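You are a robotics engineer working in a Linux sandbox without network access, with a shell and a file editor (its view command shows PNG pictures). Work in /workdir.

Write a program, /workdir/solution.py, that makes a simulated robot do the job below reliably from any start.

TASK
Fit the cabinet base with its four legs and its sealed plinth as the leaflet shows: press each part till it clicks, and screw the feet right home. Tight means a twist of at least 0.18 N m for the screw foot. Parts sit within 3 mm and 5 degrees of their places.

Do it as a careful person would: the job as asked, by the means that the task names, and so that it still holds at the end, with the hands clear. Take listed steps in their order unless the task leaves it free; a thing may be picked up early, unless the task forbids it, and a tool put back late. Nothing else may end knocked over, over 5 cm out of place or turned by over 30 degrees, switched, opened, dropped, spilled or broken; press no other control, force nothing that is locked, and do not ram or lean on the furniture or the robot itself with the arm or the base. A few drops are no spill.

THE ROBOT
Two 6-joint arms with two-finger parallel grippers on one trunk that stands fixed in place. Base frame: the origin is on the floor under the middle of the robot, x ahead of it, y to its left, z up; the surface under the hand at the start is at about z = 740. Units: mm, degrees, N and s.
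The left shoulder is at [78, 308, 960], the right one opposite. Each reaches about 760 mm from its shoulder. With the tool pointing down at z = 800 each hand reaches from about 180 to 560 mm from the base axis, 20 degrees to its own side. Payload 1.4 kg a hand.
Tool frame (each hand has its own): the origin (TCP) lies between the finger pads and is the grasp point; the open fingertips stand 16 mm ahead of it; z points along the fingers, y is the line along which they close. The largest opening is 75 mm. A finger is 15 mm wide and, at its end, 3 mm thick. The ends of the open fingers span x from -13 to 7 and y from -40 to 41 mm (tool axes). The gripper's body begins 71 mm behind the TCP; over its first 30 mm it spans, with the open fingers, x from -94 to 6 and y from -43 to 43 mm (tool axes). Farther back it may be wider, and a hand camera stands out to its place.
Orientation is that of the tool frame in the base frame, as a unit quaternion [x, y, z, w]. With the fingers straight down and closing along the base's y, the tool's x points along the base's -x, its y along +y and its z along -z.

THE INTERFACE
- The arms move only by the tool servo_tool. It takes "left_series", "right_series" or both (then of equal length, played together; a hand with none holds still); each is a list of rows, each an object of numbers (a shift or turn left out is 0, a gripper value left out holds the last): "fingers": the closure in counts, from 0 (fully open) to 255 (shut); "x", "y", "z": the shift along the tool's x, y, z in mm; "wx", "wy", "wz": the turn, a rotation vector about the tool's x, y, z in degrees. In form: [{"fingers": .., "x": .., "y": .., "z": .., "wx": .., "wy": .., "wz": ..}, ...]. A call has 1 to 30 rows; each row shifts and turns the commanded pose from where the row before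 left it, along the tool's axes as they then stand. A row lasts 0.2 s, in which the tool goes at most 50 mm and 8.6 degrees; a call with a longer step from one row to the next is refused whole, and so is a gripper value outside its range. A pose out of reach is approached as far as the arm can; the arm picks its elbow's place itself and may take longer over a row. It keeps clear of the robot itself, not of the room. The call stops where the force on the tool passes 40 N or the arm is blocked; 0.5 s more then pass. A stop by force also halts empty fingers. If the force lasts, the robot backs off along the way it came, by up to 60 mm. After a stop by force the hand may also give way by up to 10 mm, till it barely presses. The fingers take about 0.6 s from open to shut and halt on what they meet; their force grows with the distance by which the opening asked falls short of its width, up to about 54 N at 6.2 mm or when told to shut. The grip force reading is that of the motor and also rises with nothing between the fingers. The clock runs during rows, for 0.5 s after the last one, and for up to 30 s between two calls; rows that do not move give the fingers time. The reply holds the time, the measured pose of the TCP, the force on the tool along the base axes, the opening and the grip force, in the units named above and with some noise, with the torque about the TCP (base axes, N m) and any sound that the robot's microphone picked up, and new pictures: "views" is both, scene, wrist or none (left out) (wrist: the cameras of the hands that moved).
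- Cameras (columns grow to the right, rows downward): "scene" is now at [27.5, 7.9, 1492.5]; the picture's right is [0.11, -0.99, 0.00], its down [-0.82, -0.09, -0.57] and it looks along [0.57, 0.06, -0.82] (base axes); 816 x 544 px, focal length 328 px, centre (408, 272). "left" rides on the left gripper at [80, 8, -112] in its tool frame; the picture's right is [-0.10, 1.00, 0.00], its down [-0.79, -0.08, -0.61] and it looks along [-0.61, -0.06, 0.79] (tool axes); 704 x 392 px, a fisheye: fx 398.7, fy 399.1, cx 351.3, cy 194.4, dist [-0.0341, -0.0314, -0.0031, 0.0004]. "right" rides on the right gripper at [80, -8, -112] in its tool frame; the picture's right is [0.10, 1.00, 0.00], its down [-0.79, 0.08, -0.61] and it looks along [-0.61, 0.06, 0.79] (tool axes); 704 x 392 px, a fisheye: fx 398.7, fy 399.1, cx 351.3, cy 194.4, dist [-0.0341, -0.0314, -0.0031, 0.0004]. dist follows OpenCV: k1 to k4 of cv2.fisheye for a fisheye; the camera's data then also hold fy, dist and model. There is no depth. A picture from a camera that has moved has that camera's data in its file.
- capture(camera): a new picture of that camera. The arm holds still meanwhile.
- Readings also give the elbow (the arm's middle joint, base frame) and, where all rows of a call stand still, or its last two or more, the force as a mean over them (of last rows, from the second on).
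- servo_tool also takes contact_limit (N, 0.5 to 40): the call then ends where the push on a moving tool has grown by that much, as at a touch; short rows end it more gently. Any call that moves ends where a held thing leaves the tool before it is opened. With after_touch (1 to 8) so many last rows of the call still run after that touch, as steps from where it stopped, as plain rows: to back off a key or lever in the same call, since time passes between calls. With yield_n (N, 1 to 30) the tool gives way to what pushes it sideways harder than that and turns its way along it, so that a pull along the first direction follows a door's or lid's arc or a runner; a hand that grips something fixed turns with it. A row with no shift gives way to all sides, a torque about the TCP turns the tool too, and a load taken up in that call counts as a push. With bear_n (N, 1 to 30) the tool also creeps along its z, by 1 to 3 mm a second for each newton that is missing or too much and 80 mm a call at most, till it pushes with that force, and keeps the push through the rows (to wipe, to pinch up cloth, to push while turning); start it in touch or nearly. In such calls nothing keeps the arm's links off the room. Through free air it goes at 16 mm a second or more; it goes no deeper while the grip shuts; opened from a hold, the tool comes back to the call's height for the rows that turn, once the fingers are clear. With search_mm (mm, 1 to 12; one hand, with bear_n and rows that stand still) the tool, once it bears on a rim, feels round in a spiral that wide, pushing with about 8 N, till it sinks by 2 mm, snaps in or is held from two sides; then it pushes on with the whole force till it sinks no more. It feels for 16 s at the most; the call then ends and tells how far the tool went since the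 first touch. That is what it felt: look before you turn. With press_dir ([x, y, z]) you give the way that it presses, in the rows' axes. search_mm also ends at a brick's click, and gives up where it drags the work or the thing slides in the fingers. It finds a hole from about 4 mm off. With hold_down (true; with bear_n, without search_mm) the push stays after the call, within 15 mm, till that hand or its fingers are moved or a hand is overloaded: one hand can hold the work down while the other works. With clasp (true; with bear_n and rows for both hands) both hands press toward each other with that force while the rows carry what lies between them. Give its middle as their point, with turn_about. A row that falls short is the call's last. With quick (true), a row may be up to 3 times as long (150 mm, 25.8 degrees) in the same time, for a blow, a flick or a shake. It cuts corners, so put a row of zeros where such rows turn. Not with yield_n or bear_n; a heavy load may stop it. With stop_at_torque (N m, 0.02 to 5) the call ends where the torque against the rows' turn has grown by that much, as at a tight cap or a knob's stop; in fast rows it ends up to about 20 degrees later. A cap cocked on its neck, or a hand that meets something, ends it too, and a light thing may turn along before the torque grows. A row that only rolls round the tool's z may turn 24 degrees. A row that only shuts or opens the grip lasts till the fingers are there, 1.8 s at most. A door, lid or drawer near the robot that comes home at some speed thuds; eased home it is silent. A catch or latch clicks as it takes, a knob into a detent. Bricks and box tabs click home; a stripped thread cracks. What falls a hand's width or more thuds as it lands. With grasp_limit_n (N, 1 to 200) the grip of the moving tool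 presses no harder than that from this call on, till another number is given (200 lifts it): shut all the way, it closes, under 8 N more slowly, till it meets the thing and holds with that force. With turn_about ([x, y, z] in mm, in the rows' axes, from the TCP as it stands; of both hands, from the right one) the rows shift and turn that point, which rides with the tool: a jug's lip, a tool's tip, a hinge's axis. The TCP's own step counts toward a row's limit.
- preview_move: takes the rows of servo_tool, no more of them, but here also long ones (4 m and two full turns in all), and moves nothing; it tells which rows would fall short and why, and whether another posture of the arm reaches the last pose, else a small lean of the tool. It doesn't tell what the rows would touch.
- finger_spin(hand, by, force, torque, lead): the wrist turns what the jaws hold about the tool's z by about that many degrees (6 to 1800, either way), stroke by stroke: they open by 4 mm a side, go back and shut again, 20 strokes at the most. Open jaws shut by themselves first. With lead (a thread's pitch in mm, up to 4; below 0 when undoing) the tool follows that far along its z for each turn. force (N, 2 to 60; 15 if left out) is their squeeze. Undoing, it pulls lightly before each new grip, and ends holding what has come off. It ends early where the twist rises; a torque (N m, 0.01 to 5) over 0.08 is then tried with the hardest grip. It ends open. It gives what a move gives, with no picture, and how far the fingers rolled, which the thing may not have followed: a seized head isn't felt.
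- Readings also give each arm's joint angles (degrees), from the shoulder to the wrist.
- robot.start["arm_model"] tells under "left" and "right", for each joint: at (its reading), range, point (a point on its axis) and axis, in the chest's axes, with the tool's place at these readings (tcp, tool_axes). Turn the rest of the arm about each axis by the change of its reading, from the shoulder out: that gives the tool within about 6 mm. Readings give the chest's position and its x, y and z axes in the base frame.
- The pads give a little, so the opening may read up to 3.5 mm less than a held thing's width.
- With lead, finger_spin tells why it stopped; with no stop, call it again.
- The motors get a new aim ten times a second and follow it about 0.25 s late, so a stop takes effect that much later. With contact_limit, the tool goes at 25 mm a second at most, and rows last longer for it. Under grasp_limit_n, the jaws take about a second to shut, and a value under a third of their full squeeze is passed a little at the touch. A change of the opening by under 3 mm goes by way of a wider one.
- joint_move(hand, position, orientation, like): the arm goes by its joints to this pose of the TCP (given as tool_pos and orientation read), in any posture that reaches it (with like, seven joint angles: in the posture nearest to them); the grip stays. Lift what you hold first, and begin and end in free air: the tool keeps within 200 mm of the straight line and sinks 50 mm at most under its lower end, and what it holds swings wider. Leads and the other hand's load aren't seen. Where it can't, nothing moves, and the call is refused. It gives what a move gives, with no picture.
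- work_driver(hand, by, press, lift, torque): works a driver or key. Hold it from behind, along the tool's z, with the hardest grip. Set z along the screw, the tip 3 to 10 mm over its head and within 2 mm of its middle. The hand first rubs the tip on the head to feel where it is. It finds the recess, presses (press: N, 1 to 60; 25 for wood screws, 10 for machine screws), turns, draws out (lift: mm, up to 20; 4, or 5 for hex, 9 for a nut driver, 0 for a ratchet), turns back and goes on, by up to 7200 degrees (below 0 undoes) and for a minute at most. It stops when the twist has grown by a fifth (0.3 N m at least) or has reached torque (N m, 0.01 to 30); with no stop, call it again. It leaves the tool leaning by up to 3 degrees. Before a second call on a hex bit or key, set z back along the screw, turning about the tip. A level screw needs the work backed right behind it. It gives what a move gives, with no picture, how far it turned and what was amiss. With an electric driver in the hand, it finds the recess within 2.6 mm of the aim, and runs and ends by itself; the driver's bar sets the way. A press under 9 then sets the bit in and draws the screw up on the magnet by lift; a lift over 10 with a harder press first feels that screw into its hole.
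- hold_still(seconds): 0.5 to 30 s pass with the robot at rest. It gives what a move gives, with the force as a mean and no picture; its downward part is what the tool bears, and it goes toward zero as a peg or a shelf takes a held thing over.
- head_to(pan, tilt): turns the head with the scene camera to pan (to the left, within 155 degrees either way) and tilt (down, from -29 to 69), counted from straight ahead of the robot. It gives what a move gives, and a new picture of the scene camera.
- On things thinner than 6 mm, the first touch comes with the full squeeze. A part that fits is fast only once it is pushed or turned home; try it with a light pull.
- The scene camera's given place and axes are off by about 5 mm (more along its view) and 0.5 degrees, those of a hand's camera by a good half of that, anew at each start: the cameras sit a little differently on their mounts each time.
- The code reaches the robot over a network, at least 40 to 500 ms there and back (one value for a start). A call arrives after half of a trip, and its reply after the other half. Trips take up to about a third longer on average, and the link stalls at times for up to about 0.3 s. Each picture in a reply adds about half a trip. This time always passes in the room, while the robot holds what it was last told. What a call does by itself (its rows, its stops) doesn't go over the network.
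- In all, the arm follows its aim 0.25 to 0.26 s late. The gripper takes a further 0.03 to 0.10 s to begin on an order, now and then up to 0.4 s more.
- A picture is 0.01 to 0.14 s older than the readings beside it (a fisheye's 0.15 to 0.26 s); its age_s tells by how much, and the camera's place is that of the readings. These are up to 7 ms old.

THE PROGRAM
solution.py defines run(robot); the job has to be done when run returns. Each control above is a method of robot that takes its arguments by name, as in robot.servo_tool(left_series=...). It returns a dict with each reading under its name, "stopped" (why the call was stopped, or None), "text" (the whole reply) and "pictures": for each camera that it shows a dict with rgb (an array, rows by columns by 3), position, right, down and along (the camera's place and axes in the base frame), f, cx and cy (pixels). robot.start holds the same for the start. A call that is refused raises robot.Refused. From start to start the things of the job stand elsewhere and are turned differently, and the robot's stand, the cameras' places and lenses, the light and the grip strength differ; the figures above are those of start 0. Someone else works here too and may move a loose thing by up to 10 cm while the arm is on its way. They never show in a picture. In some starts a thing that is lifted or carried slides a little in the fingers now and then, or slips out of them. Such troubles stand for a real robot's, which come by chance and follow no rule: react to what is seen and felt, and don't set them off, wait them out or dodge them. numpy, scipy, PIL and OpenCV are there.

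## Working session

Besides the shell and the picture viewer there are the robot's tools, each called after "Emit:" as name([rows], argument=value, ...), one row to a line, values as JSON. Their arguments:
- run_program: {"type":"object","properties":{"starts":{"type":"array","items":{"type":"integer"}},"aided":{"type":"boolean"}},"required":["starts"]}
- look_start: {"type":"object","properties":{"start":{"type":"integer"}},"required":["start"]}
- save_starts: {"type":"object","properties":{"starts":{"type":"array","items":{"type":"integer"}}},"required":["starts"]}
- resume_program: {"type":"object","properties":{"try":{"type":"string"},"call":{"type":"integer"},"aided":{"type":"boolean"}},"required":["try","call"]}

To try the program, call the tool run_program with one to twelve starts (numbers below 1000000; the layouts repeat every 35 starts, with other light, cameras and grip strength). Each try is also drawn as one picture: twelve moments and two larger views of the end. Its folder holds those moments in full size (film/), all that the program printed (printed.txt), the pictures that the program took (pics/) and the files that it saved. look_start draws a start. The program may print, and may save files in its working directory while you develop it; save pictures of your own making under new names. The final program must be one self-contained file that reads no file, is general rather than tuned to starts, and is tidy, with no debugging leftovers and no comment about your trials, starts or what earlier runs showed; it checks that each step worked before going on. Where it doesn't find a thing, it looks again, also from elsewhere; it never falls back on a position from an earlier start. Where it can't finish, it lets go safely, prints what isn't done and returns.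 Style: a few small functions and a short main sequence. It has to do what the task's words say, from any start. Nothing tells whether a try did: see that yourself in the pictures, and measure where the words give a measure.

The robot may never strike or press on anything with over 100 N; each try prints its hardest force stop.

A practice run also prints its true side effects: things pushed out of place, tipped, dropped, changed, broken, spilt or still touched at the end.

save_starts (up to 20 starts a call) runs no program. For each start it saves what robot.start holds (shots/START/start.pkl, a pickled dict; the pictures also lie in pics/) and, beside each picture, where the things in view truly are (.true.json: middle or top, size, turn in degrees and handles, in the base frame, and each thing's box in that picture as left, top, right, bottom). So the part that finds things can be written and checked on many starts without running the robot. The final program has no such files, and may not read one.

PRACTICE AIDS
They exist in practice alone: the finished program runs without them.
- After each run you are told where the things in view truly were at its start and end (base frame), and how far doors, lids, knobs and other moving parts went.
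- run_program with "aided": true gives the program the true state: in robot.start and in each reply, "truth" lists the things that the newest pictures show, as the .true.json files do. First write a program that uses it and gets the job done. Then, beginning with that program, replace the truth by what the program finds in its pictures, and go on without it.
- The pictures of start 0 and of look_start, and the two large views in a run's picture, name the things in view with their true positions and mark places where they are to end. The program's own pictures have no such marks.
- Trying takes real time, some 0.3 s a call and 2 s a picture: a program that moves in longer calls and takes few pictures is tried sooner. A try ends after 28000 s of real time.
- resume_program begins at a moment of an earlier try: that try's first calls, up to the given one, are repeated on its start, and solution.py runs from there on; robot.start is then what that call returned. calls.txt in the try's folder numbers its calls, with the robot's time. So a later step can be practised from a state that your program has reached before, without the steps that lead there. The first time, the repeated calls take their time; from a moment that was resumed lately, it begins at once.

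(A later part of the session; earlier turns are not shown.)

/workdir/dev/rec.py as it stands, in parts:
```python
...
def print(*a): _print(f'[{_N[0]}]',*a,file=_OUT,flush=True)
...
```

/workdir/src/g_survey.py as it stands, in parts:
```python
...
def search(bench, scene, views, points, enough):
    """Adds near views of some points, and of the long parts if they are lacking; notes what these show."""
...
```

Emit:
run_program(starts=[0,6,13,25,9,22,29,4,20,12,10,28], aided=true)

```text
start 0: the program ran to its end; ended at 2626 s after 1180 calls; force stops 0; side effects: none; picture: runs/026_start0/film.png
truly, at the start (base frame, mm): cabinet base panel middle [502.0, -48.0, 749.0], turned 11.0 degrees; plinth clip middle [562.0, 184.0, 773.0], turned 80.0 degrees; plinth clip middle [558.0, -295.0, 773.0], turned -105.0 degrees; plinth board middle [524.0, -476.0, 792.0], turned 179.0 degrees; leg socket middle [534.0, 442.0, 757.0], turned -15.0 degrees; leg tube middle [375.0, 180.0, 786.0], turned -90.0 degrees; screw foot middle [615.0, 263.0, 762.0], turned 89.0 degrees; leg socket middle [502.0, -561.0, 757.0], turned -85.0 degrees; leg tube middle [355.0, -281.0, 786.0], turned -93.0 degrees; screw foot middle [511.0, -373.0, 762.0], turned -93.0 degrees; leg socket middle [380.0, 410.0, 757.0], turned -25.0 degrees; leg tube middle [455.0, 180.0, 786.0], turned -90.0 degrees; screw foot middle [716.0, 210.0, 759.0], turned 154.0 degrees; leg socket middle [660.0, -224.0, 757.0], turned -136.0 degrees; leg tube middle [435.0, -285.0, 786.0], turned -93.0 degrees; screw foot middle [680.0, -346.0, 759.0], turned 89.0 degrees
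truly, at the end (base frame, mm): cabinet base panel middle [441.0, -161.0, 749.0], turned -84.0 degrees; plinth clip middle [506.0, -270.0, 794.0], turned -83.0 degrees; plinth clip middle [483.0, -42.0, 794.0], turned -91.0 degrees; plinth board middle [526.0, -494.0, 792.0], turned -174.0 degrees; leg socket middle [498.0, -271.0, 765.0], turned -159.0 degrees; leg tube middle [475.0, -42.0, 803.0], turned 141.0 degrees; screw foot middle [498.0, -271.0, 852.0], turned -126.0 degrees; leg socket middle [353.0, -286.0, 765.0], turned -26.0 degrees; leg tube middle [330.0, -57.0, 803.0], turned -177.0 degrees; screw foot middle [330.0, -57.0, 840.0], turned 174.0 degrees; leg socket middle [475.0, -42.0, 765.0], turned 128.0 degrees; leg tube middle [498.0, -271.0, 803.0], turned 155.0 degrees; screw foot middle [716.0, 210.0, 759.0], turned 154.0 degrees; leg socket middle [330.0, -57.0, 765.0], turned 171.0 degrees; leg tube middle [353.0, -286.0, 803.0], turned -176.0 degrees; screw foot middle [353.0, -286.0, 840.0], turned 33.0 degrees
EXC k
    checkpoint(bench)  #DBG
    ~~~~~~~~~~^^^^^^^
  File "solution.py", line 2013, in checkpoint
    if _LOG[-1][2]['t']>TMAX or sum(t.home for t in b.things)>=NMAX: raise KeyError('stop')
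                                                                     ^^^^^^^^^^^^^^^^^^^^^^
KeyError: 'stop'

start 6: the program ran to its end; ended at 1974 s after 989 calls; force stops 0; side effects: none; picture: runs/026_start6/film.png
truly, at the start (base frame, mm): cabinet base panel middle [477.0, 3.0, 749.0], turned -90.0 degrees; plinth clip middle [498.0, 234.0, 773.0], turned 156.0 degrees; plinth clip middle [438.0, -209.0, 773.0], turned 151.0 degrees; plinth board middle [490.0, -455.0, 792.0], turned -176.0 degrees; leg socket middle [543.0, 379.0, 757.0], turned 103.0 degrees; leg tube middle [297.0, 225.0, 786.0], turned -91.0 degrees; screw foot middle [458.0, 307.0, 762.0], turned -91.0 degrees; leg socket middle [289.0, -293.0, 771.0], turned -92.0 degrees; leg tube middle [292.0, -208.0, 786.0], turned -92.0 degrees; screw foot middle [449.0, -298.0, 762.0], turned -92.0 degrees; leg socket middle [613.0, 246.0, 757.0], turned 149.0 degrees; leg tube middle [377.0, 223.0, 786.0], turned -91.0 degrees; screw foot middle [359.0, 397.0, 759.0], turned -89.0 degrees; leg socket middle [369.0, -295.0, 771.0], turned -92.0 degrees; leg tube middle [372.0, -210.0, 786.0], turned -92.0 degrees; screw foot middle [657.0, -272.0, 759.0], turned -105.0 degrees
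truly, at the end (base frame, mm): cabinet base panel middle [439.0, 1.0, 749.0], turned -104.0 degrees; plinth clip middle [519.0, 100.0, 794.0], turned -104.0 degrees; plinth clip middle [464.0, -123.0, 794.0], turned -104.0 degrees; plinth board middle [535.0, -19.0, 804.0], turned 76.0 degrees; leg socket middle [370.0, 137.0, 765.0], turned 149.0 degrees; leg tube middle [370.0, 137.0, 803.0], turned -120.0 degrees; screw foot middle [370.0, 137.0, 840.0], turned -123.0 degrees; leg socket middle [315.0, -86.0, 765.0], turned -76.0 degrees; leg tube middle [315.0, -86.0, 803.0], turned -106.0 degrees; screw foot middle [315.0, -86.0, 840.0], turned -68.0 degrees; leg socket middle [511.0, 102.0, 765.0], turned 60.0 degrees; leg tube middle [511.0, 102.0, 803.0], turned -119.0 degrees; screw foot middle [511.0, 102.0, 840.0], turned -130.0 degrees; leg socket middle [456.0, -121.0, 765.0], turned -121.0 degrees; leg tube middle [456.0, -121.0, 803.0], turned -91.0 degrees; screw foot middle [456.0, -121.0, 840.0], turned -86.0 degrees

start 13: the program ran to its end; ended at 797 s after 403 calls; force stops 0; side effects: none; picture: runs/026_start13/film.png
truly, at the start (base frame, mm): cabinet base panel middle [504.0, 50.0, 749.0], turned -99.0 degrees; plinth clip middle [501.0, 310.0, 773.0], turned -35.0 degrees; plinth clip middle [463.0, -200.0, 773.0], turned 117.0 degrees; plinth board middle [486.0, -401.0, 792.0], turned 177.0 degrees; leg socket middle [488.0, 443.0, 758.0], turned 163.0 degrees; leg tube middle [325.0, 280.0, 786.0], turned -90.0 degrees; screw foot middle [578.0, 574.0, 759.0], turned -117.0 degrees; leg socket middle [319.0, -281.0, 771.0], turned -90.0 degrees; leg tube middle [320.0, -196.0, 786.0], turned -90.0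 degrees; screw foot middle [479.0, -282.0, 762.0], turned -90.0 degrees; leg socket middle [643.0, 414.0, 757.0], turned -91.0 degrees; leg tube middle [405.0, 280.0, 786.0], turned -90.0 degrees; screw foot middle [640.0, 329.0, 759.0], turned 171.0 degrees; leg socket middle [645.0, -54.0, 758.0], turned -90.0 degrees; leg tube middle [656.0, -182.0, 779.0], turned -93.0 degrees; screw foot middle [618.0, -293.0, 760.0], turned -107.0 degrees
truly, at the end (base frame, mm): cabinet base panel middle [443.0, 43.0, 749.0], turned -107.0 degrees; plinth clip middle [526.0, 138.0, 794.0], turned -107.0 degrees; plinth clip middle [461.0, -82.0, 794.0], turned -107.0 degrees; plinth board middle [486.0, -401.0, 792.0], turned 177.0 degrees; leg socket middle [380.0, 182.0, 765.0], turned 112.0 degrees; leg tube middle [380.0, 182.0, 803.0], turned -107.0 degrees; screw foot middle [519.0, 141.0, 859.0], turned 158.0 degrees; leg socket middle [314.0, -38.0, 765.0], turned -63.0 degrees; leg tube middle [314.0, -38.0, 803.0], turned -62.0 degrees; screw foot middle [479.0, -282.0, 762.0], turned -90.0 degrees; leg socket middle [519.0, 141.0, 765.0], turned -168.0 degrees; leg tube middle [519.0, 141.0, 803.0], turned -107.0 degrees; screw foot middle [640.0, 329.0, 759.0], turned 171.0 degrees; leg socket middle [453.0, -80.0, 765.0], turned -92.0 degrees; leg tube middle [453.0, -80.0, 803.0], turned -94.0 degrees; screw foot middle [618.0, -293.0, 760.0], turned -107.0 degrees

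start 25: the program ran to its end; ended at 3091 s after 1226 calls; force stops 0; side effects: none; picture: runs/026_start25/film.png
truly, at the start (base frame, mm): cabinet base panel middle [517.0, -25.0, 749.0], turned -1.0 degrees; plinth clip middle [567.0, 294.0, 773.0], turned 157.0 degrees; plinth clip middle [559.0, -242.0, 773.0], turned -124.0 degrees; plinth board middle [475.0, -410.0, 792.0], turned -175.0 degrees; leg socket middle [441.0, 146.0, 758.0], turned 16.0 degrees; leg tube middle [398.0, 234.0, 786.0], turned -91.0 degrees; screw foot middle [424.0, 501.0, 759.0], turned 104.0 degrees; leg socket middle [412.0, -229.0, 771.0], turned 112.0 degrees; leg tube middle [558.0, -534.0, 779.0], turned 80.0 degrees; screw foot middle [565.0, -319.0, 762.0], turned -90.0 degrees; leg socket middle [495.0, 390.0, 758.0], turned -109.0 degrees; leg tube middle [592.0, 483.0, 779.0], turned 65.0 degrees; screw foot middle [540.0, 184.0, 760.0], turned 5.0 degrees; leg socket middle [485.0, -318.0, 771.0], turned -90.0 degrees; leg tube middle [485.0, -233.0, 786.0], turned -90.0 degrees; screw foot middle [645.0, -320.0, 762.0], turned -90.0 degrees
truly, at the end (base frame, mm): cabinet base panel middle [447.0, -42.0, 749.0], turned -8.0 degrees; plinth clip middle [341.0, 26.0, 794.0], turned -8.0 degrees; plinth clip middle [568.0, -5.0, 794.0], turned -8.0 degrees; plinth board middle [475.0, -410.0, 792.0], turned -175.0 degrees; leg socket middle [339.0, 18.0, 765.0], turned 9.0 degrees; leg tube middle [339.0, 18.0, 803.0], turned -127.0 degrees; screw foot middle [424.0, 501.0, 759.0], turned 104.0 degrees; leg socket middle [320.0, -126.0, 765.0], turned 120.0 degrees; leg tube middle [548.0, -157.0, 803.0], turned 103.0 degrees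; screw foot middle [548.0, -157.0, 840.0], turned -79.0 degrees; leg socket middle [567.0, -13.0, 765.0], turned -90.0 degrees; leg tube middle [567.0, -13.0, 803.0], turned 10.0 degrees; screw foot middle [320.0, -126.0, 840.0], turned -34.0 degrees; leg socket middle [548.0, -157.0, 765.0], turned -82.0 degrees; leg tube middle [320.0, -126.0, 803.0], turned -82.0 degrees; screw foot middle [567.0, -13.0, 857.0], turned 83.0 degrees
EXC k
    checkpoint(bench)  #DBG
    ~~~~~~~~~~^^^^^^^
  File "solution.py", line 2013, in checkpoint
    if _LOG[-1][2]['t']>TMAX or sum(t.home for t in b.things)>=NMAX: raise KeyError('stop')
                                                                     ^^^^^^^^^^^^^^^^^^^^^^
KeyError: 'stop'

start 9: the program ran to its end; ended at 2812 s after 1514 calls; force stops 0; side effects: none; picture: runs/026_start9/film.png
truly, at the start (base frame, mm): cabinet base panel middle [420.0, -44.0, 749.0], turned -86.0 degrees; plinth clip middle [559.0, 204.0, 773.0], turned -158.0 degrees; plinth clip middle [386.0, -355.0, 773.0], turned -142.0 degrees; plinth board middle [491.0, -475.0, 792.0], turned 177.0 degrees; leg socket middle [318.0, 334.0, 757.0], turned -41.0 degrees; leg tube middle [325.0, 180.0, 786.0], turned -90.0 degrees; screw foot middle [485.0, 265.0, 762.0], turned -90.0 degrees; leg socket middle [276.0, -217.0, 758.0], turned 104.0 degrees; leg tube middle [308.0, -284.0, 786.0], turned -86.0 degrees; screw foot middle [474.0, -356.0, 762.0], turned -86.0 degrees; leg socket middle [535.0, 475.0, 758.0], turned 51.0 degrees; leg tube middle [405.0, 180.0, 786.0], turned -90.0 degrees; screw foot middle [701.0, 190.0, 759.0], turned -113.0 degrees; leg socket middle [604.0, -230.0, 760.0], turned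 60.0 degrees; leg tube middle [388.0, -277.0, 786.0], turned -86.0 degrees; screw foot middle [669.0, -382.0, 759.0], turned 15.0 degrees
truly, at the end (base frame, mm): cabinet base panel middle [420.0, -44.0, 749.0], turned -86.0 degrees; plinth clip middle [464.0, 75.0, 794.0], turned -84.0 degrees; plinth clip middle [482.0, -154.0, 794.0], turned -84.0 degrees; plinth board middle [491.0, -475.0, 792.0], turned 177.0 degrees; leg socket middle [456.0, 74.0, 765.0], turned 172.0 degrees; leg tube middle [311.0, 63.0, 803.0], turned -116.0 degrees; screw foot middle [485.0, 265.0, 762.0], turned -90.0 degrees; leg socket middle [329.0, -166.0, 765.0], turned 55.0 degrees; leg tube middle [329.0, -166.0, 803.0], turned -51.0 degrees; screw foot middle [474.0, -356.0, 762.0], turned -86.0 degrees; leg socket middle [311.0, 63.0, 765.0], turned -28.0 degrees; leg tube middle [456.0, 74.0, 803.0], turned -100.0 degrees; screw foot middle [316.0, 567.0, 758.0], turned -30.0 degrees; leg socket middle [474.0, -155.0, 765.0], turned 97.0 degrees; leg tube middle [474.0, -155.0, 803.0], turned -67.0 degrees; screw foot middle [330.0, -166.0, 839.0], turned -11.0 degrees

start 22: the program ran to its end; ended at 1344 s after 656 calls; force stops 0; side effects: pl tube0 is still touched; pl foot3 is still touched; picture: runs/026_start22/film.png
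truly, at the start (base frame, mm): cabinet base panel middle [380.0, -87.0, 749.0], turned -91.0 degrees; plinth clip middle [462.0, 134.0, 773.0], turned 80.0 degrees; plinth clip middle [441.0, -304.0, 773.0], turned 124.0 degrees; plinth board middle [432.0, -503.0, 792.0], turned 168.0 degrees; leg socket middle [415.0, 381.0, 757.0], turned -22.0 degrees; leg tube middle [275.0, 130.0, 786.0], turned -90.0 degrees; screw foot middle [435.0, 215.0, 762.0], turned -90.0 degrees; leg socket middle [259.0, -395.0, 771.0], turned -90.0 degrees; leg tube middle [259.0, -310.0, 786.0], turned -90.0 degrees; screw foot middle [419.0, -394.0, 762.0], turned -90.0 degrees; leg socket middle [335.0, 275.0, 760.0], turned -13.0 degrees; leg tube middle [639.0, 224.0, 758.0], turned 88.0 degrees; screw foot middle [572.0, 152.0, 760.0], turned -83.0 degrees; leg socket middle [339.0, -395.0, 771.0], turned -90.0 degrees; leg tube middle [339.0, -310.0, 786.0], turned -90.0 degrees; screw foot middle [564.0, -358.0, 758.0], turned 146.0 degrees
truly, at the end (base frame, mm): cabinet base panel middle [361.0, -70.0, 749.0], turned -99.0 degrees; plinth clip middle [431.0, 36.0, 794.0], turned -98.0 degrees; plinth clip middle [397.0, -192.0, 794.0], turned -99.0 degrees; plinth board middle [432.0, -503.0, 792.0], turned 168.0 degrees; leg socket middle [279.0, 58.0, 765.0], turned -105.0 degrees; leg tube middle [279.0, 58.0, 803.0], turned -98.0 degrees; screw foot middle [438.0, 219.0, 762.0], turned -93.0 degrees; leg socket middle [389.0, -191.0, 765.0], turned -98.0 degrees; leg tube middle [389.0, -191.0, 803.0], turned -52.0 degrees; screw foot middle [389.0, -191.0, 840.0], turned -72.0 degrees; leg socket middle [423.0, 37.0, 765.0], turned -173.0 degrees; leg tube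 middle [423.0, 37.0, 803.0], turned 25.0 degrees; screw foot middle [245.0, -169.0, 840.0], turned -80.0 degrees; leg socket middle [245.0, -169.0, 765.0], turned -53.0 degrees; leg tube middle [245.0, -169.0, 803.0], turned -68.0 degrees; screw foot middle [423.0, 37.0, 859.0], turned 154.0 degrees
EXC ion.py", line 285, in sees
    return sample(self.free, self.project(points)) > 0.9
           ~~~~~~^^^^^^^^^^^^^^^^^^^^^^^^^^^^^^^^^
  File "solution.py", line 240, in sample
    flat = np.float32(pixels).reshape(-1, pixels.shape[-2], 2)
ValueError: cannot reshape array of size 0 into shape (0,2)

start 29: the program ran to its end; ended at 3017 s after 1266 calls; force stops 0; side effects: none; picture: runs/026_start29/film.png
truly, at the start (base frame, mm): cabinet base panel middle [436.0, 5.0, 749.0], turned -93.0 degrees; plinth clip middle [512.0, 234.0, 773.0], turned 80.0 degrees; plinth clip middle [519.0, -239.0, 773.0], turned -66.0 degrees; plinth board middle [503.0, -519.0, 786.0], turned -13.0 degrees; leg socket middle [519.0, 386.0, 757.0], turned -24.0 degrees; leg tube middle [325.0, 230.0, 786.0], turned -90.0 degrees; screw foot middle [485.0, 315.0, 762.0], turned -90.0 degrees; leg socket middle [289.0, -313.0, 771.0], turned -89.0 degrees; leg tube middle [287.0, -228.0, 786.0], turned -89.0 degrees; screw foot middle [634.0, -128.0, 759.0], turned 160.0 degrees; leg socket middle [633.0, 209.0, 757.0], turned 13.0 degrees; leg tube middle [405.0, 230.0, 786.0], turned -90.0 degrees; screw foot middle [623.0, 307.0, 760.0], turned -154.0 degrees; leg socket middle [369.0, -311.0, 771.0], turned -89.0 degrees; leg tube middle [367.0, -226.0, 786.0], turned -89.0 degrees; screw foot middle [772.0, -226.0, 759.0], turned -69.0 degrees
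truly, at the end (base frame, mm): cabinet base panel middle [440.0, 10.0, 749.0], turned -96.0 degrees; plinth clip middle [504.0, 119.0, 794.0], turned -96.0 degrees; plinth clip middle [480.0, -110.0, 794.0], turned -95.0 degrees; plinth board middle [503.0, -519.0, 786.0], turned -13.0 degrees; leg socket middle [497.0, 119.0, 765.0], turned 20.0 degrees; leg tube middle [352.0, 135.0, 803.0], turned -111.0 degrees; screw foot middle [485.0, 315.0, 762.0], turned -90.0 degrees; leg socket middle [328.0, -94.0, 765.0], turned -50.0 degrees; leg tube middle [328.0, -94.0, 803.0], turned -65.0 degrees; screw foot middle [472.0, -110.0, 840.0], turned 154.0 degrees; leg socket middle [352.0, 135.0, 765.0], turned -52.0 degrees; leg tube middle [497.0, 119.0, 803.0], turned -97.0 degrees; screw foot middle [497.0, 119.0, 840.0], turned -167.0 degrees; leg socket middle [472.0, -110.0, 765.0], turned -125.0 degrees; leg tube middle [472.0, -110.0, 803.0], turned -80.0 degrees; screw foot middle [957.0, -188.0, 747.0], turned -163.0 degrees
EXC k
    checkpoint(bench)  #DBG
    ~~~~~~~~~~^^^^^^^
  File "solution.py", line 2013, in checkpoint
    if _LOG[-1][2]['t']>TMAX or sum(t.home for t in b.things)>=NMAX: raise KeyError('stop')
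                                                                     ^^^^^^^^^^^^^^^^^^^^^^
KeyError: 'stop'

start 4: the program ran to its end; ended at 1358 s after 713 calls; force stops 0; side effects: none; picture: runs/026_start4/film.png
truly, at the start (base frame, mm): cabinet base panel middle [461.0, -109.0, 749.0], turned -95.0 degrees; plinth clip middle [482.0, 126.0, 773.0], turned -163.0 degrees; plinth clip middle [478.0, -335.0, 773.0], turned -102.0 degrees; plinth board middle [414.0, -647.0, 786.0], turned 11.0 degrees; leg socket middle [491.0, 275.0, 758.0], turned 154.0 degrees; leg tube middle [373.0, 376.0, 779.0], turned -70.0 degrees; screw foot middle [406.0, 207.0, 762.0], turned -92.0 degrees; leg socket middle [275.0, -415.0, 771.0], turned -90.0 degrees; leg tube middle [275.0, -330.0, 786.0], turned -90.0 degrees; screw foot middle [529.0, -480.0, 758.0], turned 160.0 degrees; leg socket middle [259.0, 338.0, 757.0], turned 133.0 degrees; leg tube middle [323.0, 125.0, 786.0], turned -92.0 degrees; screw foot middle [641.0, 194.0, 759.0], turned 128.0 degrees; leg socket middle [289.0, -201.0, 758.0], turned 54.0 degrees; leg tube middle [355.0, -330.0, 786.0], turned -90.0 degrees; screw foot middle [601.0, -369.0, 759.0], turned -88.0 degrees
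truly, at the end (base frame, mm): cabinet base panel middle [462.0, -103.0, 749.0], turned -106.0 degrees; plinth clip middle [544.0, -6.0, 794.0], turned -103.0 degrees; plinth clip middle [482.0, -228.0, 794.0], turned -105.0 degrees; plinth board middle [414.0, -647.0, 786.0], turned 11.0 degrees; leg socket middle [536.0, -4.0, 765.0], turned 179.0 degrees; leg tube middle [396.0, 35.0, 803.0], turned -146.0 degrees; screw foot middle [406.0, 208.0, 762.0], turned -92.0 degrees; leg socket middle [474.0, -226.0, 765.0], turned -62.0 degrees; leg tube middle [334.0, -187.0, 803.0], turned -76.0 degrees; screw foot middle [536.0, -4.0, 840.0], turned -94.0 degrees; leg socket middle [396.0, 35.0, 765.0], turned 43.0 degrees; leg tube middle [536.0, -4.0, 803.0], turned -121.0 degrees; screw foot middle [641.0, 194.0, 759.0], turned 128.0 degrees; leg socket middle [334.0, -187.0, 765.0], turned -3.0 degrees; leg tube middle [474.0, -226.0, 803.0], turned -91.0 degrees; screw foot middle [474.0, -226.0, 840.0], turned -79.0 degrees
EXC ion.py", line 285, in sees
    return sample(self.free, self.project(points)) > 0.9
           ~~~~~~^^^^^^^^^^^^^^^^^^^^^^^^^^^^^^^^^
  File "solution.py", line 240, in sample
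    flat = np.float32(pixels).reshape(-1, pixels.shape[-2], 2)
ValueError: cannot reshape array of size 0 into shape (0,2)

start 20: the program ran to its end; ended at 965 s after 460 calls; force stops 0; side effects: none; picture: runs/026_start20/film.png
truly, at the start (base frame, mm): cabinet base panel middle [412.0, -43.0, 749.0], turned -95.0 degrees; plinth clip middle [530.0, 185.0, 773.0], turned -126.0 degrees; plinth clip middle [526.0, -276.0, 773.0], turned -101.0 degrees; plinth board middle [473.0, -564.0, 786.0], turned 9.0 degrees; leg socket middle [429.0, 126.0, 768.0], turned 30.0 degrees; leg tube middle [304.0, 198.0, 786.0], turned -95.0 degrees; screw foot middle [471.0, 268.0, 762.0], turned -95.0 degrees; leg socket middle [324.0, -360.0, 771.0], turned -89.0 degrees; leg tube middle [323.0, -275.0, 786.0], turned -89.0 degrees; screw foot middle [484.0, -357.0, 762.0], turned -89.0 degrees; leg socket middle [324.0, 397.0, 757.0], turned 37.0 degrees; leg tube middle [570.0, 455.0, 779.0], turned -112.0 degrees; screw foot middle [654.0, -45.0, 759.0], turned -5.0 degrees; leg socket middle [404.0, -359.0, 771.0], turned -89.0 degrees; leg tube middle [403.0, -274.0, 786.0], turned -89.0 degrees; screw foot middle [649.0, -302.0, 759.0], turned -96.0 degrees
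truly, at the end (base frame, mm): cabinet base panel middle [412.0, -43.0, 749.0], turned -95.0 degrees; plinth clip middle [476.0, 67.0, 794.0], turned -96.0 degrees; plinth clip middle [454.0, -162.0, 794.0], turned -94.0 degrees; plinth board middle [473.0, -564.0, 786.0], turned 9.0 degrees; leg socket middle [467.0, 68.0, 765.0], turned 36.0 degrees; leg tube middle [323.0, 81.0, 803.0], turned -115.0 degrees; screw foot middle [471.0, 268.0, 762.0], turned -95.0 degrees; leg socket middle [302.0, -148.0, 765.0], turned -49.0 degrees; leg tube middle [302.0, -148.0, 803.0], turned -64.0 degrees; screw foot middle [484.0, -358.0, 762.0], turned -89.0 degrees; leg socket middle [323.0, 81.0, 765.0], turned -13.0 degrees; leg tube middle [467.0, 68.0, 803.0], turned -162.0 degrees; screw foot middle [467.0, 68.0, 860.0], turned 120.0 degrees; leg socket middle [447.0, -161.0, 765.0], turned -50.0 degrees; leg tube middle [447.0, -161.0, 803.0], turned -64.0 degrees; screw foot middle [649.0, -302.0, 759.0], turned -96.0 degrees

start 12: the program ran to its end; ended at 1890 s after 846 calls; force stops 0; side effects: none; picture: runs/026_start12/film.png
truly, at the start (base frame, mm): cabinet base panel middle [395.0, 9.0, 749.0], turned -93.0 degrees; plinth clip middle [500.0, 231.0, 773.0], turned 142.0 degrees; plinth clip middle [387.0, -222.0, 773.0], turned 116.0 degrees; plinth board middle [371.0, -443.0, 792.0], turned 163.0 degrees; leg socket middle [259.0, 409.0, 768.0], turned 130.0 degrees; leg tube middle [345.0, 517.0, 779.0], turned -173.0 degrees; screw foot middle [612.0, 356.0, 759.0], turned -72.0 degrees; leg socket middle [237.0, -301.0, 771.0], turned -89.0 degrees; leg tube middle [590.0, -76.0, 779.0], turned -27.0 degrees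; screw foot middle [397.0, -298.0, 762.0], turned -89.0 degrees; leg socket middle [396.0, 372.0, 768.0], turned -178.0 degrees; leg tube middle [355.0, 230.0, 786.0], turned -90.0 degrees; screw foot middle [515.0, 315.0, 762.0], turned -90.0 degrees; leg socket middle [317.0, -299.0, 771.0], turned -89.0 degrees; leg tube middle [316.0, -214.0, 786.0], turned -89.0 degrees; screw foot middle [602.0, -342.0, 759.0], turned 148.0 degrees
truly, at the end (base frame, mm): cabinet base panel middle [378.0, 6.0, 749.0], turned -101.0 degrees; plinth clip middle [453.0, 108.0, 794.0], turned -100.0 degrees; plinth clip middle [409.0, -118.0, 794.0], turned -101.0 degrees; plinth board middle [473.0, -17.0, 804.0], turned 78.0 degrees; leg socket middle [302.0, 138.0, 765.0], turned 59.0 degrees; leg tube middle [445.0, 110.0, 803.0], turned 116.0 degrees; screw foot middle [445.0, 110.0, 840.0], turned -97.0 degrees; leg socket middle [400.0, -116.0, 765.0], turned -25.0 degrees; leg tube middle [400.0, -116.0, 803.0], turned -53.0 degrees; screw foot middle [258.0, -88.0, 840.0], turned -87.0 degrees; leg socket middle [445.0, 110.0, 765.0], turned 153.0 degrees; leg tube middle [302.0, 138.0, 803.0], turned -116.0 degrees; screw foot middle [302.0, 138.0, 840.0], turned 173.0 degrees; leg socket middle [258.0, -88.0, 765.0], turned -55.0 degrees; leg tube middle [258.0, -88.0, 803.0], turned -71.0 degrees; screw foot middle [400.0, -116.0, 840.0], turned 165.0 degrees

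start 10: the program ran to its end; ended at 2779 s after 1534 calls; force stops 0; side effects: none; picture: runs/026_start10/film.png
truly, at the start (base frame, mm): cabinet base panel middle [353.0, -39.0, 749.0], turned -87.0 degrees; plinth clip middle [462.0, 184.0, 773.0], turned -53.0 degrees; plinth clip middle [445.0, -336.0, 773.0], turned 43.0 degrees; plinth board middle [357.0, -457.0, 792.0], turned -180.0 degrees; leg socket middle [360.0, 402.0, 758.0], turned -83.0 degrees; leg tube middle [225.0, 180.0, 786.0], turned -90.0 degrees; screw foot middle [385.0, 265.0, 762.0], turned -90.0 degrees; leg socket middle [348.0, -539.0, 757.0], turned 10.0 degrees; leg tube middle [237.0, -277.0, 786.0], turned -87.0 degrees; screw foot middle [540.0, -260.0, 760.0], turned 175.0 degrees; leg socket middle [483.0, 394.0, 766.0], turned 4.0 degrees; leg tube middle [548.0, 27.0, 779.0], turned -4.0 degrees; screw foot middle [465.0, 265.0, 762.0], turned -90.0 degrees; leg socket middle [201.0, -216.0, 758.0], turned -173.0 degrees; leg tube middle [317.0, -272.0, 786.0], turned -87.0 degrees; screw foot middle [543.0, -373.0, 760.0], turned 147.0 degrees
truly, at the end (base frame, mm): cabinet base panel middle [371.0, -46.0, 749.0], turned -97.0 degrees; plinth clip middle [438.0, 62.0, 794.0], turned -97.0 degrees; plinth clip middle [411.0, -167.0, 794.0], turned -96.0 degrees; plinth board middle [357.0, -457.0, 792.0], turned -180.0 degrees; leg socket middle [430.0, 63.0, 765.0], turned -172.0 degrees; leg tube middle [286.0, 80.0, 803.0], turned -28.0 degrees; screw foot middle [430.0, 63.0, 840.0], turned -131.0 degrees; leg socket middle [259.0, -149.0, 765.0], turned 77.0 degrees; leg tube middle [259.0, -149.0, 803.0], turned -123.0 degrees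; screw foot middle [259.0, -149.0, 840.0], turned -138.0 degrees; leg socket middle [286.0, 80.0, 764.0], turned 25.0 degrees; leg tube middle [430.0, 63.0, 803.0], turned -56.0 degrees; screw foot middle [286.0, 80.0, 840.0], turned 66.0 degrees; leg socket middle [403.0, -166.0, 765.0], turned -101.0 degrees; leg tube middle [403.0, -166.0, 803.0], turned -78.0 degrees; screw foot middle [403.0, -166.0, 840.0], turned 147.0 degrees
EXC k
    checkpoint(bench)  #DBG
    ~~~~~~~~~~^^^^^^^
  File "solution.py", line 2013, in checkpoint
    if _LOG[-1][2]['t']>TMAX or sum(t.home for t in b.things)>=NMAX: raise KeyError('stop')
                                                                     ^^^^^^^^^^^^^^^^^^^^^^
KeyError: 'stop'

start 28: the program ran to its end; ended at 2642 s after 1267 calls; force stops 0; side effects: none; picture: runs/026_start28/film.png
truly, at the start (base frame, mm): cabinet base panel middle [463.0, -6.0, 749.0], turned -180.0 degrees; plinth clip middle [534.0, 227.0, 773.0], turned 57.0 degrees; plinth clip middle [496.0, -204.0, 773.0], turned -103.0 degrees; plinth board middle [472.0, -405.0, 792.0], turned 175.0 degrees; leg socket middle [312.0, 380.0, 758.0], turned -16.0 degrees; leg tube middle [385.0, 146.0, 769.0], turned -170.0 degrees; screw foot middle [470.0, 309.0, 762.0], turned -92.0 degrees; leg socket middle [434.0, -500.0, 757.0], turned 79.0 degrees; leg tube middle [293.0, -198.0, 786.0], turned -91.0 degrees; screw foot middle [683.0, -331.0, 759.0], turned -171.0 degrees; leg socket middle [573.0, 372.0, 758.0], turned 145.0 degrees; leg tube middle [462.0, 521.0, 779.0], turned 159.0 degrees; screw foot middle [679.0, 267.0, 759.0], turned -95.0 degrees; leg socket middle [372.0, -283.0, 771.0], turned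 -91.0 degrees; leg tube middle [373.0, -198.0, 786.0], turned -91.0 degrees; screw foot middle [532.0, -285.0, 762.0], turned -91.0 degrees
truly, at the end (base frame, mm): cabinet base panel middle [459.0, 1.0, 749.0], turned 176.0 degrees; plinth clip middle [341.0, -46.0, 794.0], turned 176.0 degrees; plinth clip middle [571.0, -59.0, 794.0], turned 175.0 degrees; plinth board middle [472.0, -405.0, 792.0], turned 175.0 degrees; leg socket middle [351.0, 108.0, 765.0], turned -66.0 degrees; leg tube middle [571.0, -51.0, 803.0], turned -100.0 degrees; screw foot middle [351.0, 108.0, 859.0], turned -174.0 degrees; leg socket middle [571.0, -51.0, 765.0], turned 121.0 degrees; leg tube middle [342.0, -37.0, 803.0], turned -79.0 degrees; screw foot middle [571.0, -51.0, 840.0], turned -163.0 degrees; leg socket middle [580.0, 94.0, 765.0], turned -158.0 degrees; leg tube middle [580.0, 94.0, 803.0], turned 111.0 degrees; screw foot middle [580.0, 94.0, 852.0], turned 60.0 degrees; leg socket middle [342.0, -37.0, 765.0], turned -49.0 degrees; leg tube middle [351.0, 108.0, 803.0], turned -49.0 degrees; screw foot middle [532.0, -285.0, 762.0], turned -91.0 degrees
EXC k
    checkpoint(bench)  #DBG
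    ~~~~~~~~~~^^^^^^^
  File "solution.py", line 2013, in checkpoint
    if _LOG[-1][2]['t']>TMAX or sum(t.home for t in b.things)>=NMAX: raise KeyError('stop')
                                                                     ^^^^^^^^^^^^^^^^^^^^^^
KeyError: 'stop'
```

```bash
cd /workdir; for k in 0 6 13 25 9 22 29 4 20 12 10 28; do echo "== $k"; grep -A1 -h "Setback\|Not done\|fitted" runs/026_start$k/log.txt | grep -v '^--' | sed "s/'run', 'work', //; s/'fit_next', //" | paste - - | cut -c1-170; done
```

```text
== 0
[472] Setback: the panel is not where it was	[472] 6 ['screw_home', 'inspect', 'panel_in']
[491] Setback: the panel is not where it was	[491] 6 ['screw_home', 'inspect', 'panel_in']
[560] Setback: the screw foot is not where it was	[560] 5 ['screw_home', 'inspect']
[885] Setback: the panel is not where it was	[885] 6 ['screw_home', 'inspect', 'panel_in']
[1068] Setback: the panel is not where it was	[1068] 6 ['screw_home', 'inspect', 'panel_in']
== 6
[165] Setback: the leg socket is not where it was	[165] 6 ['put_in', 'pick_up', 'look_again']
[481] Setback: the panel is not where it was	[481] 6 ['screw_home', 'inspect', 'panel_in']
[684] Setback: the panel is not where it was	[684] 6 ['screw_home', 'inspect', 'panel_in']
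[897] Setback: a plinth board is not quite home	[897] 5 ['put_in', 'finish']
[940] Setback: a plinth board is not quite home	[940] 5 ['put_right', 'finish']
[983] Setback: the sealing strip is not where it was	[983] 7 ['put_in', 'regrip', 'pick_up', 'look_again']
[989] Not done: sealing strip	[989] real 3065.898997783661 cpu 182.366149982 pics 217
== 13
[380] Setback: out of the left arm's reach	[380] 5 ['screw_home', 'reach']
[385] Setback: out of the left arm's reach	[385] 5 ['screw_home', 'reach']
[389] Setback: out of the left arm's reach	[389] 5 ['screw_home', 'reach']
[393] Setback: out of the left arm's reach	[393] 5 ['screw_home', 'reach']
[397] Setback: out of the left arm's reach	[397] 5 ['screw_home', 'reach']
[401] Setback: out of the left arm's reach	[401] 5 ['screw_home', 'reach']
[403] Not done: screw foot, plinth board, sealing strip	[403] real 1388.1650750637054 cpu 128.844360817 pics 98
== 25
[301] Setback: the plinth clip is not where it was	[301] 6 ['put_in', 'pick_up', 'look_again']
[462] Setback: the screw foot is not where it was	[462] 5 ['screw_home', 'inspect']
[1106] Setback: the panel is not where it was	[1106] 6 ['screw_home', 'inspect', 'panel_in']
== 9
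[340] Setback: the plinth clip is not where it was	[340] 6 ['put_in', 'pick_up', 'look_again']
[568] Setback: the screw foot does not go in	[568] 5 ['put_in', 'enter']
[585] Setback: the screw foot is not where it was	[585] 6 ['put_in', 'pick_up', 'look_again']
[921] Setback: a foot does not get tight	[921] 4 ['screw_home']
[1214] Setback: a foot does not get tight	[1214] 4 ['screw_home']
[1507] Setback: a foot does not get tight	[1507] 4 ['screw_home']
[1514] Not done: screw foot, plinth board, sealing strip	[1514] real 4388.247921466827 cpu 240.68777386000002 pics 199
== 22
[391] Setback: the panel is not where it was	[391] 7 ['put_in', 'hover', 'sight', 'panel_in']
[416] Setback: the panel is not where it was	[416] 7 ['put_in', 'hover', 'sight', 'panel_in']
== 29
[183] Setback: the leg socket is not where it was	[183] 7 ['put_in', 'regrip', 'pick_up', 'take_hold']
[400] Setback: a screw foot is out of reach	[400] 6 ['put_in', 'regrip', 'fetch']
[421] Setback: the screw foot is not where it was	[421] 8 ['put_in', 'regrip', 'fetch', 'pick_up', 'take_hold']
== 4
[296] Setback: the left arm was stopped in row 7 (left hand): the held thing left the tool; the commanded pose is now the measured one	[296] 7 ['put_in', 'pick_up', 'move
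[384] Setback: a plinth clip is not quite home	[384] 5 ['put_in', 'finish']
[537] Setback: the panel is not where it was	[537] 6 ['screw_home', 'inspect', 'panel_in']
[695] Setback: the panel is not where it was	[695] 6 ['screw_home', 'inspect', 'panel_in']
[704] Setback: the panel is not where it was	[704] 6 ['screw_home', 'inspect', 'panel_in']
== 20
[301] Setback: a plinth clip is not quite home	[301] 5 ['put_in', 'finish']
[356] Setback: the screw foot is not where it was	[356] 6 ['put_in', 'pick_up', 'look_again']
[446] Setback: out of the left arm's reach	[446] 5 ['screw_home', 'reach']
[450] Setback: out of the left arm's reach	[450] 5 ['screw_home', 'reach']
[454] Setback: out of the left arm's reach	[454] 5 ['screw_home', 'reach']
[458] Setback: out of the left arm's reach	[458] 5 ['screw_home', 'reach']
[460] Not done: screw foot, plinth board, sealing strip	[460] real 1644.5164232254028 cpu 178.80797074400002 pics 121
== 12
[625] Setback: the panel is not where it was	[625] 6 ['screw_home', 'inspect', 'panel_in']
[846] The legs and the plinth are fitted.	[846] real 2837.0322234630585 cpu 183.0543427 pics 178
== 10
[649] Setback: the panel is not where it was	[649] 6 ['screw_home', 'inspect', 'panel_in']
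[782] Setback: a foot does not get tight	[782] 4 ['screw_home']
[966] Setback: a foot does not get tight	[966] 4 ['screw_home']
[1255] Setback: a foot does not get tight	[1255] 4 ['screw_home']
[1526] Setback: a foot does not get tight	[1526] 4 ['screw_home']
== 28
[221] Setback: the leg socket is not where it was	[221] 6 ['put_in', 'pick_up', 'take_hold']
[521] Setback: the screw foot is not where it was	[521] 5 ['screw_home', 'inspect']
[996] Setback: the screw foot is not where it was	[996] 5 ['screw_home', 'inspect']
```

```bash
cd /workdir; cat dev/lg.sh; grep -n "stroke" runs/026_start12/log.txt | head; W=170 dev/lg.sh 026_start12 560 640 | cut -c1-200
```

```text
#!/bin/bash
# lg.sh run from to
awk -v a=${2:-0} -v b=${3:-99999} '{n=$1; gsub(/[][]/,"",n); if ($1 !~ /^\[[0-9]+\]$/) n=last; last=n; if (n+0>=a && n+0<=b) print}' /workdir/runs/$1/log.txt | sed -e 's/  */ /g; s/\[ /[/g; s/ \]/]/g; s/own \[[^]]*\]//; s/\.0,/,/g; s/\.0\]/]/g' | cut -c1-${W:-170}
241:[373] stroke left 220.0 180.0
298:[457] stroke right 230.0 179.99999809090409
368:[565] stroke left 242.5 165.00000000000003
407:[631] stroke left 242.5 165.00000000000003
434:[667] stroke right 242.5 165.00000000000003
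[560] panel 0.75 322 [-0.1 0.2 0.3 -2.4 0.1 -0.7]
[560] inhand 0.82 [-0. -0.7 -0.5 0. 0.1 -0.7] 49.8
[560] pulled [0.4 -0.9 16.8] rot [-0.4 -0.6 -40.3] F [-0.6 0.8 -8.1] [([301, 130, 859], 141, 0)]
[565] == t 1262.1 cpu 156 home 12
[565] stroke left 242.5 165.00000000000003
[567] panel 0.88 157 [0.2 -0.2 -0.2 2.4 0. 0.2]
[567] inspect screw foot 0.68 94 [0. 0. -3.1 -0.1 -0.4 18.1] ([([301, 130, 859], 141, 0)], [([395, 10], -93.0)])
[571] wind 243 0.03 -0.81 0.9 [0.4 -2.1 0.5]
[576] panel 0.83 198 [0.1 -0.1 -0.1 0.4 0.1 0.6]
[576] inspect screw foot 0.68 106 [0.1 0.1 2.6 0.2 -0.4 15.2] ([([301, 130, 856], -102, 0)], [([395, 10], -93.0)])
[579] wind 243 0.04 -0.8 0.6 [-0.5 -2. 1.5]
[584] panel 0.84 191 [-0.1 0. 0. -0.1 -0.2 -0.4]
[584] inspect screw foot 0.66 110 [-0. 0.1 7.7 -0.1 -0.2 11.3] ([([301, 130, 852], 16, 0)], [([395, 10], -93.0)])
[587] wind 243 0.07 -0.77 0.5 [0.3 -2. 2.8]
[592] panel 0.83 189 [-0. -0.1 -0. 0.2 -0.3 0.1]
[592] inspect screw foot 0.63 111 [0. -0. 12.4 -0.3 -0.3 7.5] ([([301, 130, 849], 133, 0)], [([395, 10], -93.0)])
[595] wind 243 0.04 -0.8 0.9 [-0.1 -1.8 2.5]
[600] panel 0.83 191 [-0. 0. 0. -0.2 0. 0.]
[600] inspect screw foot 0.68 109 [0.1 0.1 -4.4 0. -0.4 4.7] ([([301, 130, 846], -109, 0)], [([395, 10], -93.0)])
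[603] wind 243 0.08 -0.76 1.2 [-0.2 -1.9 1.3]
[608] panel 0.87 173 [0. -0. 0. -0.1 -0.2 -0.3]
[608] inspect screw foot 0.65 108 [0.1 0.1 0.9 0.2 -0.3 1.8] ([([301, 130, 842], 9, 0)], [([395, 10], -93.0)])
[610] wind 127 0.08 -0.12 0.6 [-3.5 1.8 3.4]
[611] wind 139 0.08 -0.25 0.4 [1.6 -1.1 2.1]
[612] wind 151 0.08 -0.37 0.5 [3.2 -1.6 2.3]
[613] wind 163 0.08 -0.48 0.9 [0.9 0.3 2.2]
[614] wind 175 0.23 -0.42 1.5 [0.8 0.2 2.]
[615] wind 187 0.35 -0.37 1.6 [2.3 -3.2 2.8]
[616] >> ['stopped in row 3 (left hand): the torque grew by the amount asked; the commanded pose is now the measured one'] stopped in row 3 (left hand): the torque grew b
[616] wind 199 -0.21 -0.99 0.0 [-1.4 2.7 0.3]
[617] wind 196 0.36 -0.41 3.1 [0.9 0.3 2.2]
[618] >> ['stopped in row 3 (left hand): the torque grew by the amount asked; the commanded pose is now the measured one'] stopped in row 3 (left hand): the torque grew b
[618] wind 208 -0.07 -0.88 0.0 [-1.1 1.6 0.]
[619] wind 200 0.51 -0.27 3.5 [-0.7 2.6 1.8]
[620] >> ['stopped in row 3 (left hand): the torque grew by the amount asked; the commanded pose is now the measured one'] stopped in row 3 (left hand): the torque grew b
[620] wind 212 0.0 -0.81 0.0 [-0.1 1.9 -0.3]
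[621] >> ['stopped in row 2 (left hand): the torque grew by the amount asked; the commanded pose is now the measured one'] stopped in row 2 (left hand): the torque grew b
[621] wind 203 -0.07 -0.86 0.0 [-0.9 1.2 0.6]
[625] panel 0.33 218 [0. -0.1 -0.2 -5.8 -5.4 0.1]
[625] Setback: the panel is not where it was
[625] 6 ['run', 'work', 'fit_next', 'screw_home', 'inspect', 'panel_in']
[630] panel moved 0.6968625018358242 [-0. -0. -7. 6.5 -18. 0.5]
[631] == t 1421.7 cpu 158 home 12
[631] stroke left 242.5 165.00000000000003
[633] panel 0.84 143 [0. -0. 0. -0.2 -0.4 -0.5]
[633] inspect screw foot 0.62 90 [0. -0. -6.2 -0.1 -0.2 -2.1] ([([297, 135, 840], 174, 0)], [([376, 4], -100.0)])
[637] >> ['stopped in row 2 (left hand): the torque grew by the amount asked; the commanded pose is now the measured one'] stopped in row 2 (left hand): the torque grew b
[637] wind 4 -0.09 -0.93 0.0 [1.9 1.3 4.1]
[638] >> ['stopped in row 2 (left hand): the torque grew by the amount asked; the commanded pose is now the measured one'] stopped in row 2 (left hand): the torque grew b
[638] wind 6 0.31 -0.53 0.0 [-2. 2.4 1.4]
```

```bash
cd /workdir; cat > dev/wn.py <<'E'
import sys,re
for R in sys.argv[1:]:
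    out=[];n=0
    for l in open(f'/workdir/runs/{R}/log.txt'):
        w=l.split()
        if len(w)<2: continue
        if w[1]=='stroke': out.append(f'\n{R[9:]}{w[0]} {w[2][0]}{float(w[3]):.0f}/{180-float(w[4]):.0f}:'); n=0
        elif w[1]=='inspect' and w[3]=='foot':
            v=re.search(r'\[([^\]]*)\] \(',l[8:]).group(1).split(); t=re.search(r'\(\[\(\[([^\]]*)\], ([-\d.]+)',l)
            if n<40: out.append(f'h{v[5]}'+(f'({float(t.group(1).split(",")[2])-840:.0f})' if t else '(?)'))
            n+=1
        elif w[1]=='wind':
            if n<40: out.append(f'{w[2]}:{100*float(w[3]):.0f}')
            n+=1
        elif 'torque grew' in l and n<40: out.append('!')
        elif 'Setback' in l: out.append('SB')
    print(*out)
E
python3 dev/wn.py 026_start12 026_start6 026_start10 026_start9 | cut -c1-420
```

```text
12[373] l220/0: h17.9(19) 221:10 h15.1(16) 221:3 h12.1(13) 221:6 h9.1(10) 221:8 h6.(7) 221:7 h2.9(4) 207:4 219:7 221:6 h-0.1(1) 4:9 16:5 28:3 40:6 52:9 64:18 76:33 ! 88:6 ! 84:1 h-1.8(0) 
12[457] r230/0: h16.9(19) 231:4 h14.1(16) 231:8 h10.7(13) 231:3 h7.6(9) 231:6 h4.3(6) 231:3 h1.1(3) 79:7 91:4 103:9 115:4 127:3 139:11 151:9 163:8 175:6 187:5 199:5 211:2 223:8 231:15 h-1.9(0) 4:24 16:33 ! 28:15 ! 27:11 h-2.7(0) 
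12[565] l242/15: h18.1(19) 243:3 h15.2(16) 243:4 h11.3(12) 243:7 h7.5(9) 243:4 h4.7(6) 243:8 h1.8(2) 127:8 139:8 151:8 163:8 175:23 187:35 ! 199:-21 196:36 ! 208:-7 200:51 ! 212:0 ! 203:-7 SB 
12[631] l242/15: h-2.1(0) ! 4:-9 ! 6:31 h-2.(0) 
12[667] r242/15: h4.3(20) 243:7 h5.3(16) 243:4 h15.3(13) 243:9 h8.8(9) 243:4 h5.5(6) 243:5 h2.2(3) 160:8 172:5 184:5 196:9 208:22 220:34 ! 232:-13 ! 231:31 h-2.3(0)
SB 
6[424] l202/15: h17.8(19) 203:6 h15.3(16) 203:9 h12.6(13) 203:4 h9.9(11) 203:5 h7.2(8) 203:7 h4.4(5) 203:1 h1.5(2) 111:6 123:4 135:2 147:10 159:4 171:23 183:33 195:80 197:113 SB 
6[487] l202/15: h-1.9(0) ! 4:0 ! 4:2 h-1.7(0) 
6[524] r220/0: h17.5(19) 221:6 h14.9(16) 221:2 h11.6(13) 221:2 h8.4(10) 221:5 h5.5(7) 221:7 h2.6(4) 183:7 195:8 207:4 219:8 221:3 h-0.8(1) 4:8 16:3 28:5 40:5 52:8 64:20 76:33 ! 88:-6 ! 84:0 h-2.2(0) 
6[608] l232/15: h15.8(19) ! 233:0 223:7 233:4 h13.6(16) 233:3 h11.1(13) 233:8 h7.9(9) 233:4 h3.8(6) 233:9 h1.1(3) 76:7 88:6 100:8 112:5 124:11 136:6 148:6 160:6 172:6 184:7 196:4 208:6 220:11 232:24 233:27 h-1.8(0) 4:35 16:94 20:112 22:107 26:136 28:166 SB 
6[689] l232/15: h-3.1(0) ! 4:39 ! 5:40 h-2.9(0) 
6[728] r242/15: h18.3(19) 243:8 h15.9(16) 243:5 h12.4(13) 243:4 h9.(9) 243:6 h5.3(6) 243:7 h2.2(3) 156:7 168:4 180:9 192:7 204:24 216:39 ! 228:-17 224:41 ! 236:-19 228:29 ! 240:-2 ! 233:-10 h-2.4(0) SB SB SB

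10[386] r230/0: h17.4(19) 231:6 h14.1(16) 231:5 h11.(13) 231:7 h7.8(9) 231:6 h4.5(6) 231:9 h1.(3) 75:7 87:5 99:4 111:6 123:9 135:6 147:2 159:9 171:6 183:7 195:6 207:9 219:7 231:15 h-1.8(0) 4:20 16:32 ! 28:6 ! 26:1 h-2.5(0) 
10[491] l230/0: h18.1(19) 231:12 h14.8(16) 231:6 h11.6(13) 231:5 h8.6(9) 231:11 h5.4(6) 231:8 h2.3(3) 166:5 178:4 190:6 202:7 214:6 226:2 231:11 h-0.8(0) 4:18 16:31 28:66 32:92 34:119 h-1.8(0) 
10[588] r242/15: h18.2(19) 243:8 h14.8(16) 243:3 h11.8(12) 243:0 h8.2(9) 243:2 h4.5(6) 243:7 h1.5(2) 106:10 118:7 130:5 142:5 154:7 166:15 178:32 190:82 194:91 198:117 200:116 SB 
10[654] r252/15: h-1.7(0) ! 4:-21 ! 6:0 h-2.1(0) 
10[694] l242/15: h18.3(21) 243:5 h19.1(21) 243:6 h19.3(21) 243:5 h17.8(19) 243:8 h17.(18) 243:4 h14.1(16) 243:5 h14.5(15) 243:4 h10.5(12) 243:10 h9.5(11) 243:6 h6.9(9) 243:8 SB 
10[790] l242/15: h6.4(8) 243:5 h6.(7) 243:2 h4.2(6) 243:4 h3.3(5) 234:8 243:11 h2.6(4) 183:4 195:9 207:9 219:3 231:6 243:6 h1.5(3) 108:7 120:3 132:3 144:5 156:7 168:6 180:8 192:4 204:9 216:4 228:5 240:3 243:6 h1.1(2) 81:6 93:8 105:3 117:7 129:6 141:9 153:3 165:6 177:7 SB 
10[974] l232/15: h-2.9(0) 4:0 16:6 28:3 40:4 52:7 64:6 76:8 88:7 100:7 112:2 124:8 136:6 148:6 160:7 172:7 184:6 196:10 208:5 220:8 232:5 233:9 h-1.6(0) 4:5 16:4 28:2 40:5 52:9 64:7 76:5 88:3 100:6 112:5 124:6 136:4 148:5 160:6 172:8 184:10 196:9 SB 
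10[1263] l232/15: h10.(0) 233:6 h-2.2(0) 4:2 16:7 28:2 40:7 52:4 64:3 76:4 88:8 100:11 112:8 124:7 136:4 148:4 160:6 172:5 184:5 196:4 208:7 220:5 232:4 233:6 h-2.2(0) 4:3 16:0 28:7 40:5 52:6 64:5 76:3 88:2 100:2 112:5 124:0 136:1 148:7 160:5 172:4 SB
SB SB SB 
9[640] r242/15: h-3.(-1) 4:4 16:0 28:6 40:6 52:6 64:7 76:2 88:6 100:4 112:4 124:1 136:3 148:3 160:6 172:1 184:9 196:7 208:6 220:5 232:4 243:6 h-1.3(-1) 4:5 16:3 28:1 40:3 52:6 64:7 76:5 88:2 100:4 112:7 124:8 136:6 148:1 160:4 172:4 184:6 196:4 SB 
9[930] r242/15: h-3.3(-1) 4:5 16:5 28:2 40:0 52:2 64:5 76:6 88:7 100:3 112:4 124:5 136:6 148:5 160:5 172:5 184:-3 196:-1 208:3 220:2 232:3 243:4 h-1.6(-1) 4:4 16:5 28:3 40:7 52:2 64:3 76:4 88:7 100:4 112:6 124:5 136:5 148:2 160:4 172:4 184:5 196:7 SB 
9[1223] r242/15: h-2.7(-1) 4:6 16:2 28:7 40:4 52:1 64:2 76:3 88:3 100:5 112:4 124:1 136:5 148:5 160:3 172:-1 184:5 196:8 208:3 220:5 232:6 243:6 h-2.(-1) 4:5 16:2 28:3 40:2 52:6 64:3 76:3 88:2 100:0 112:7 124:7 136:5 148:2 160:6 172:6 184:8 196:8 SB
```

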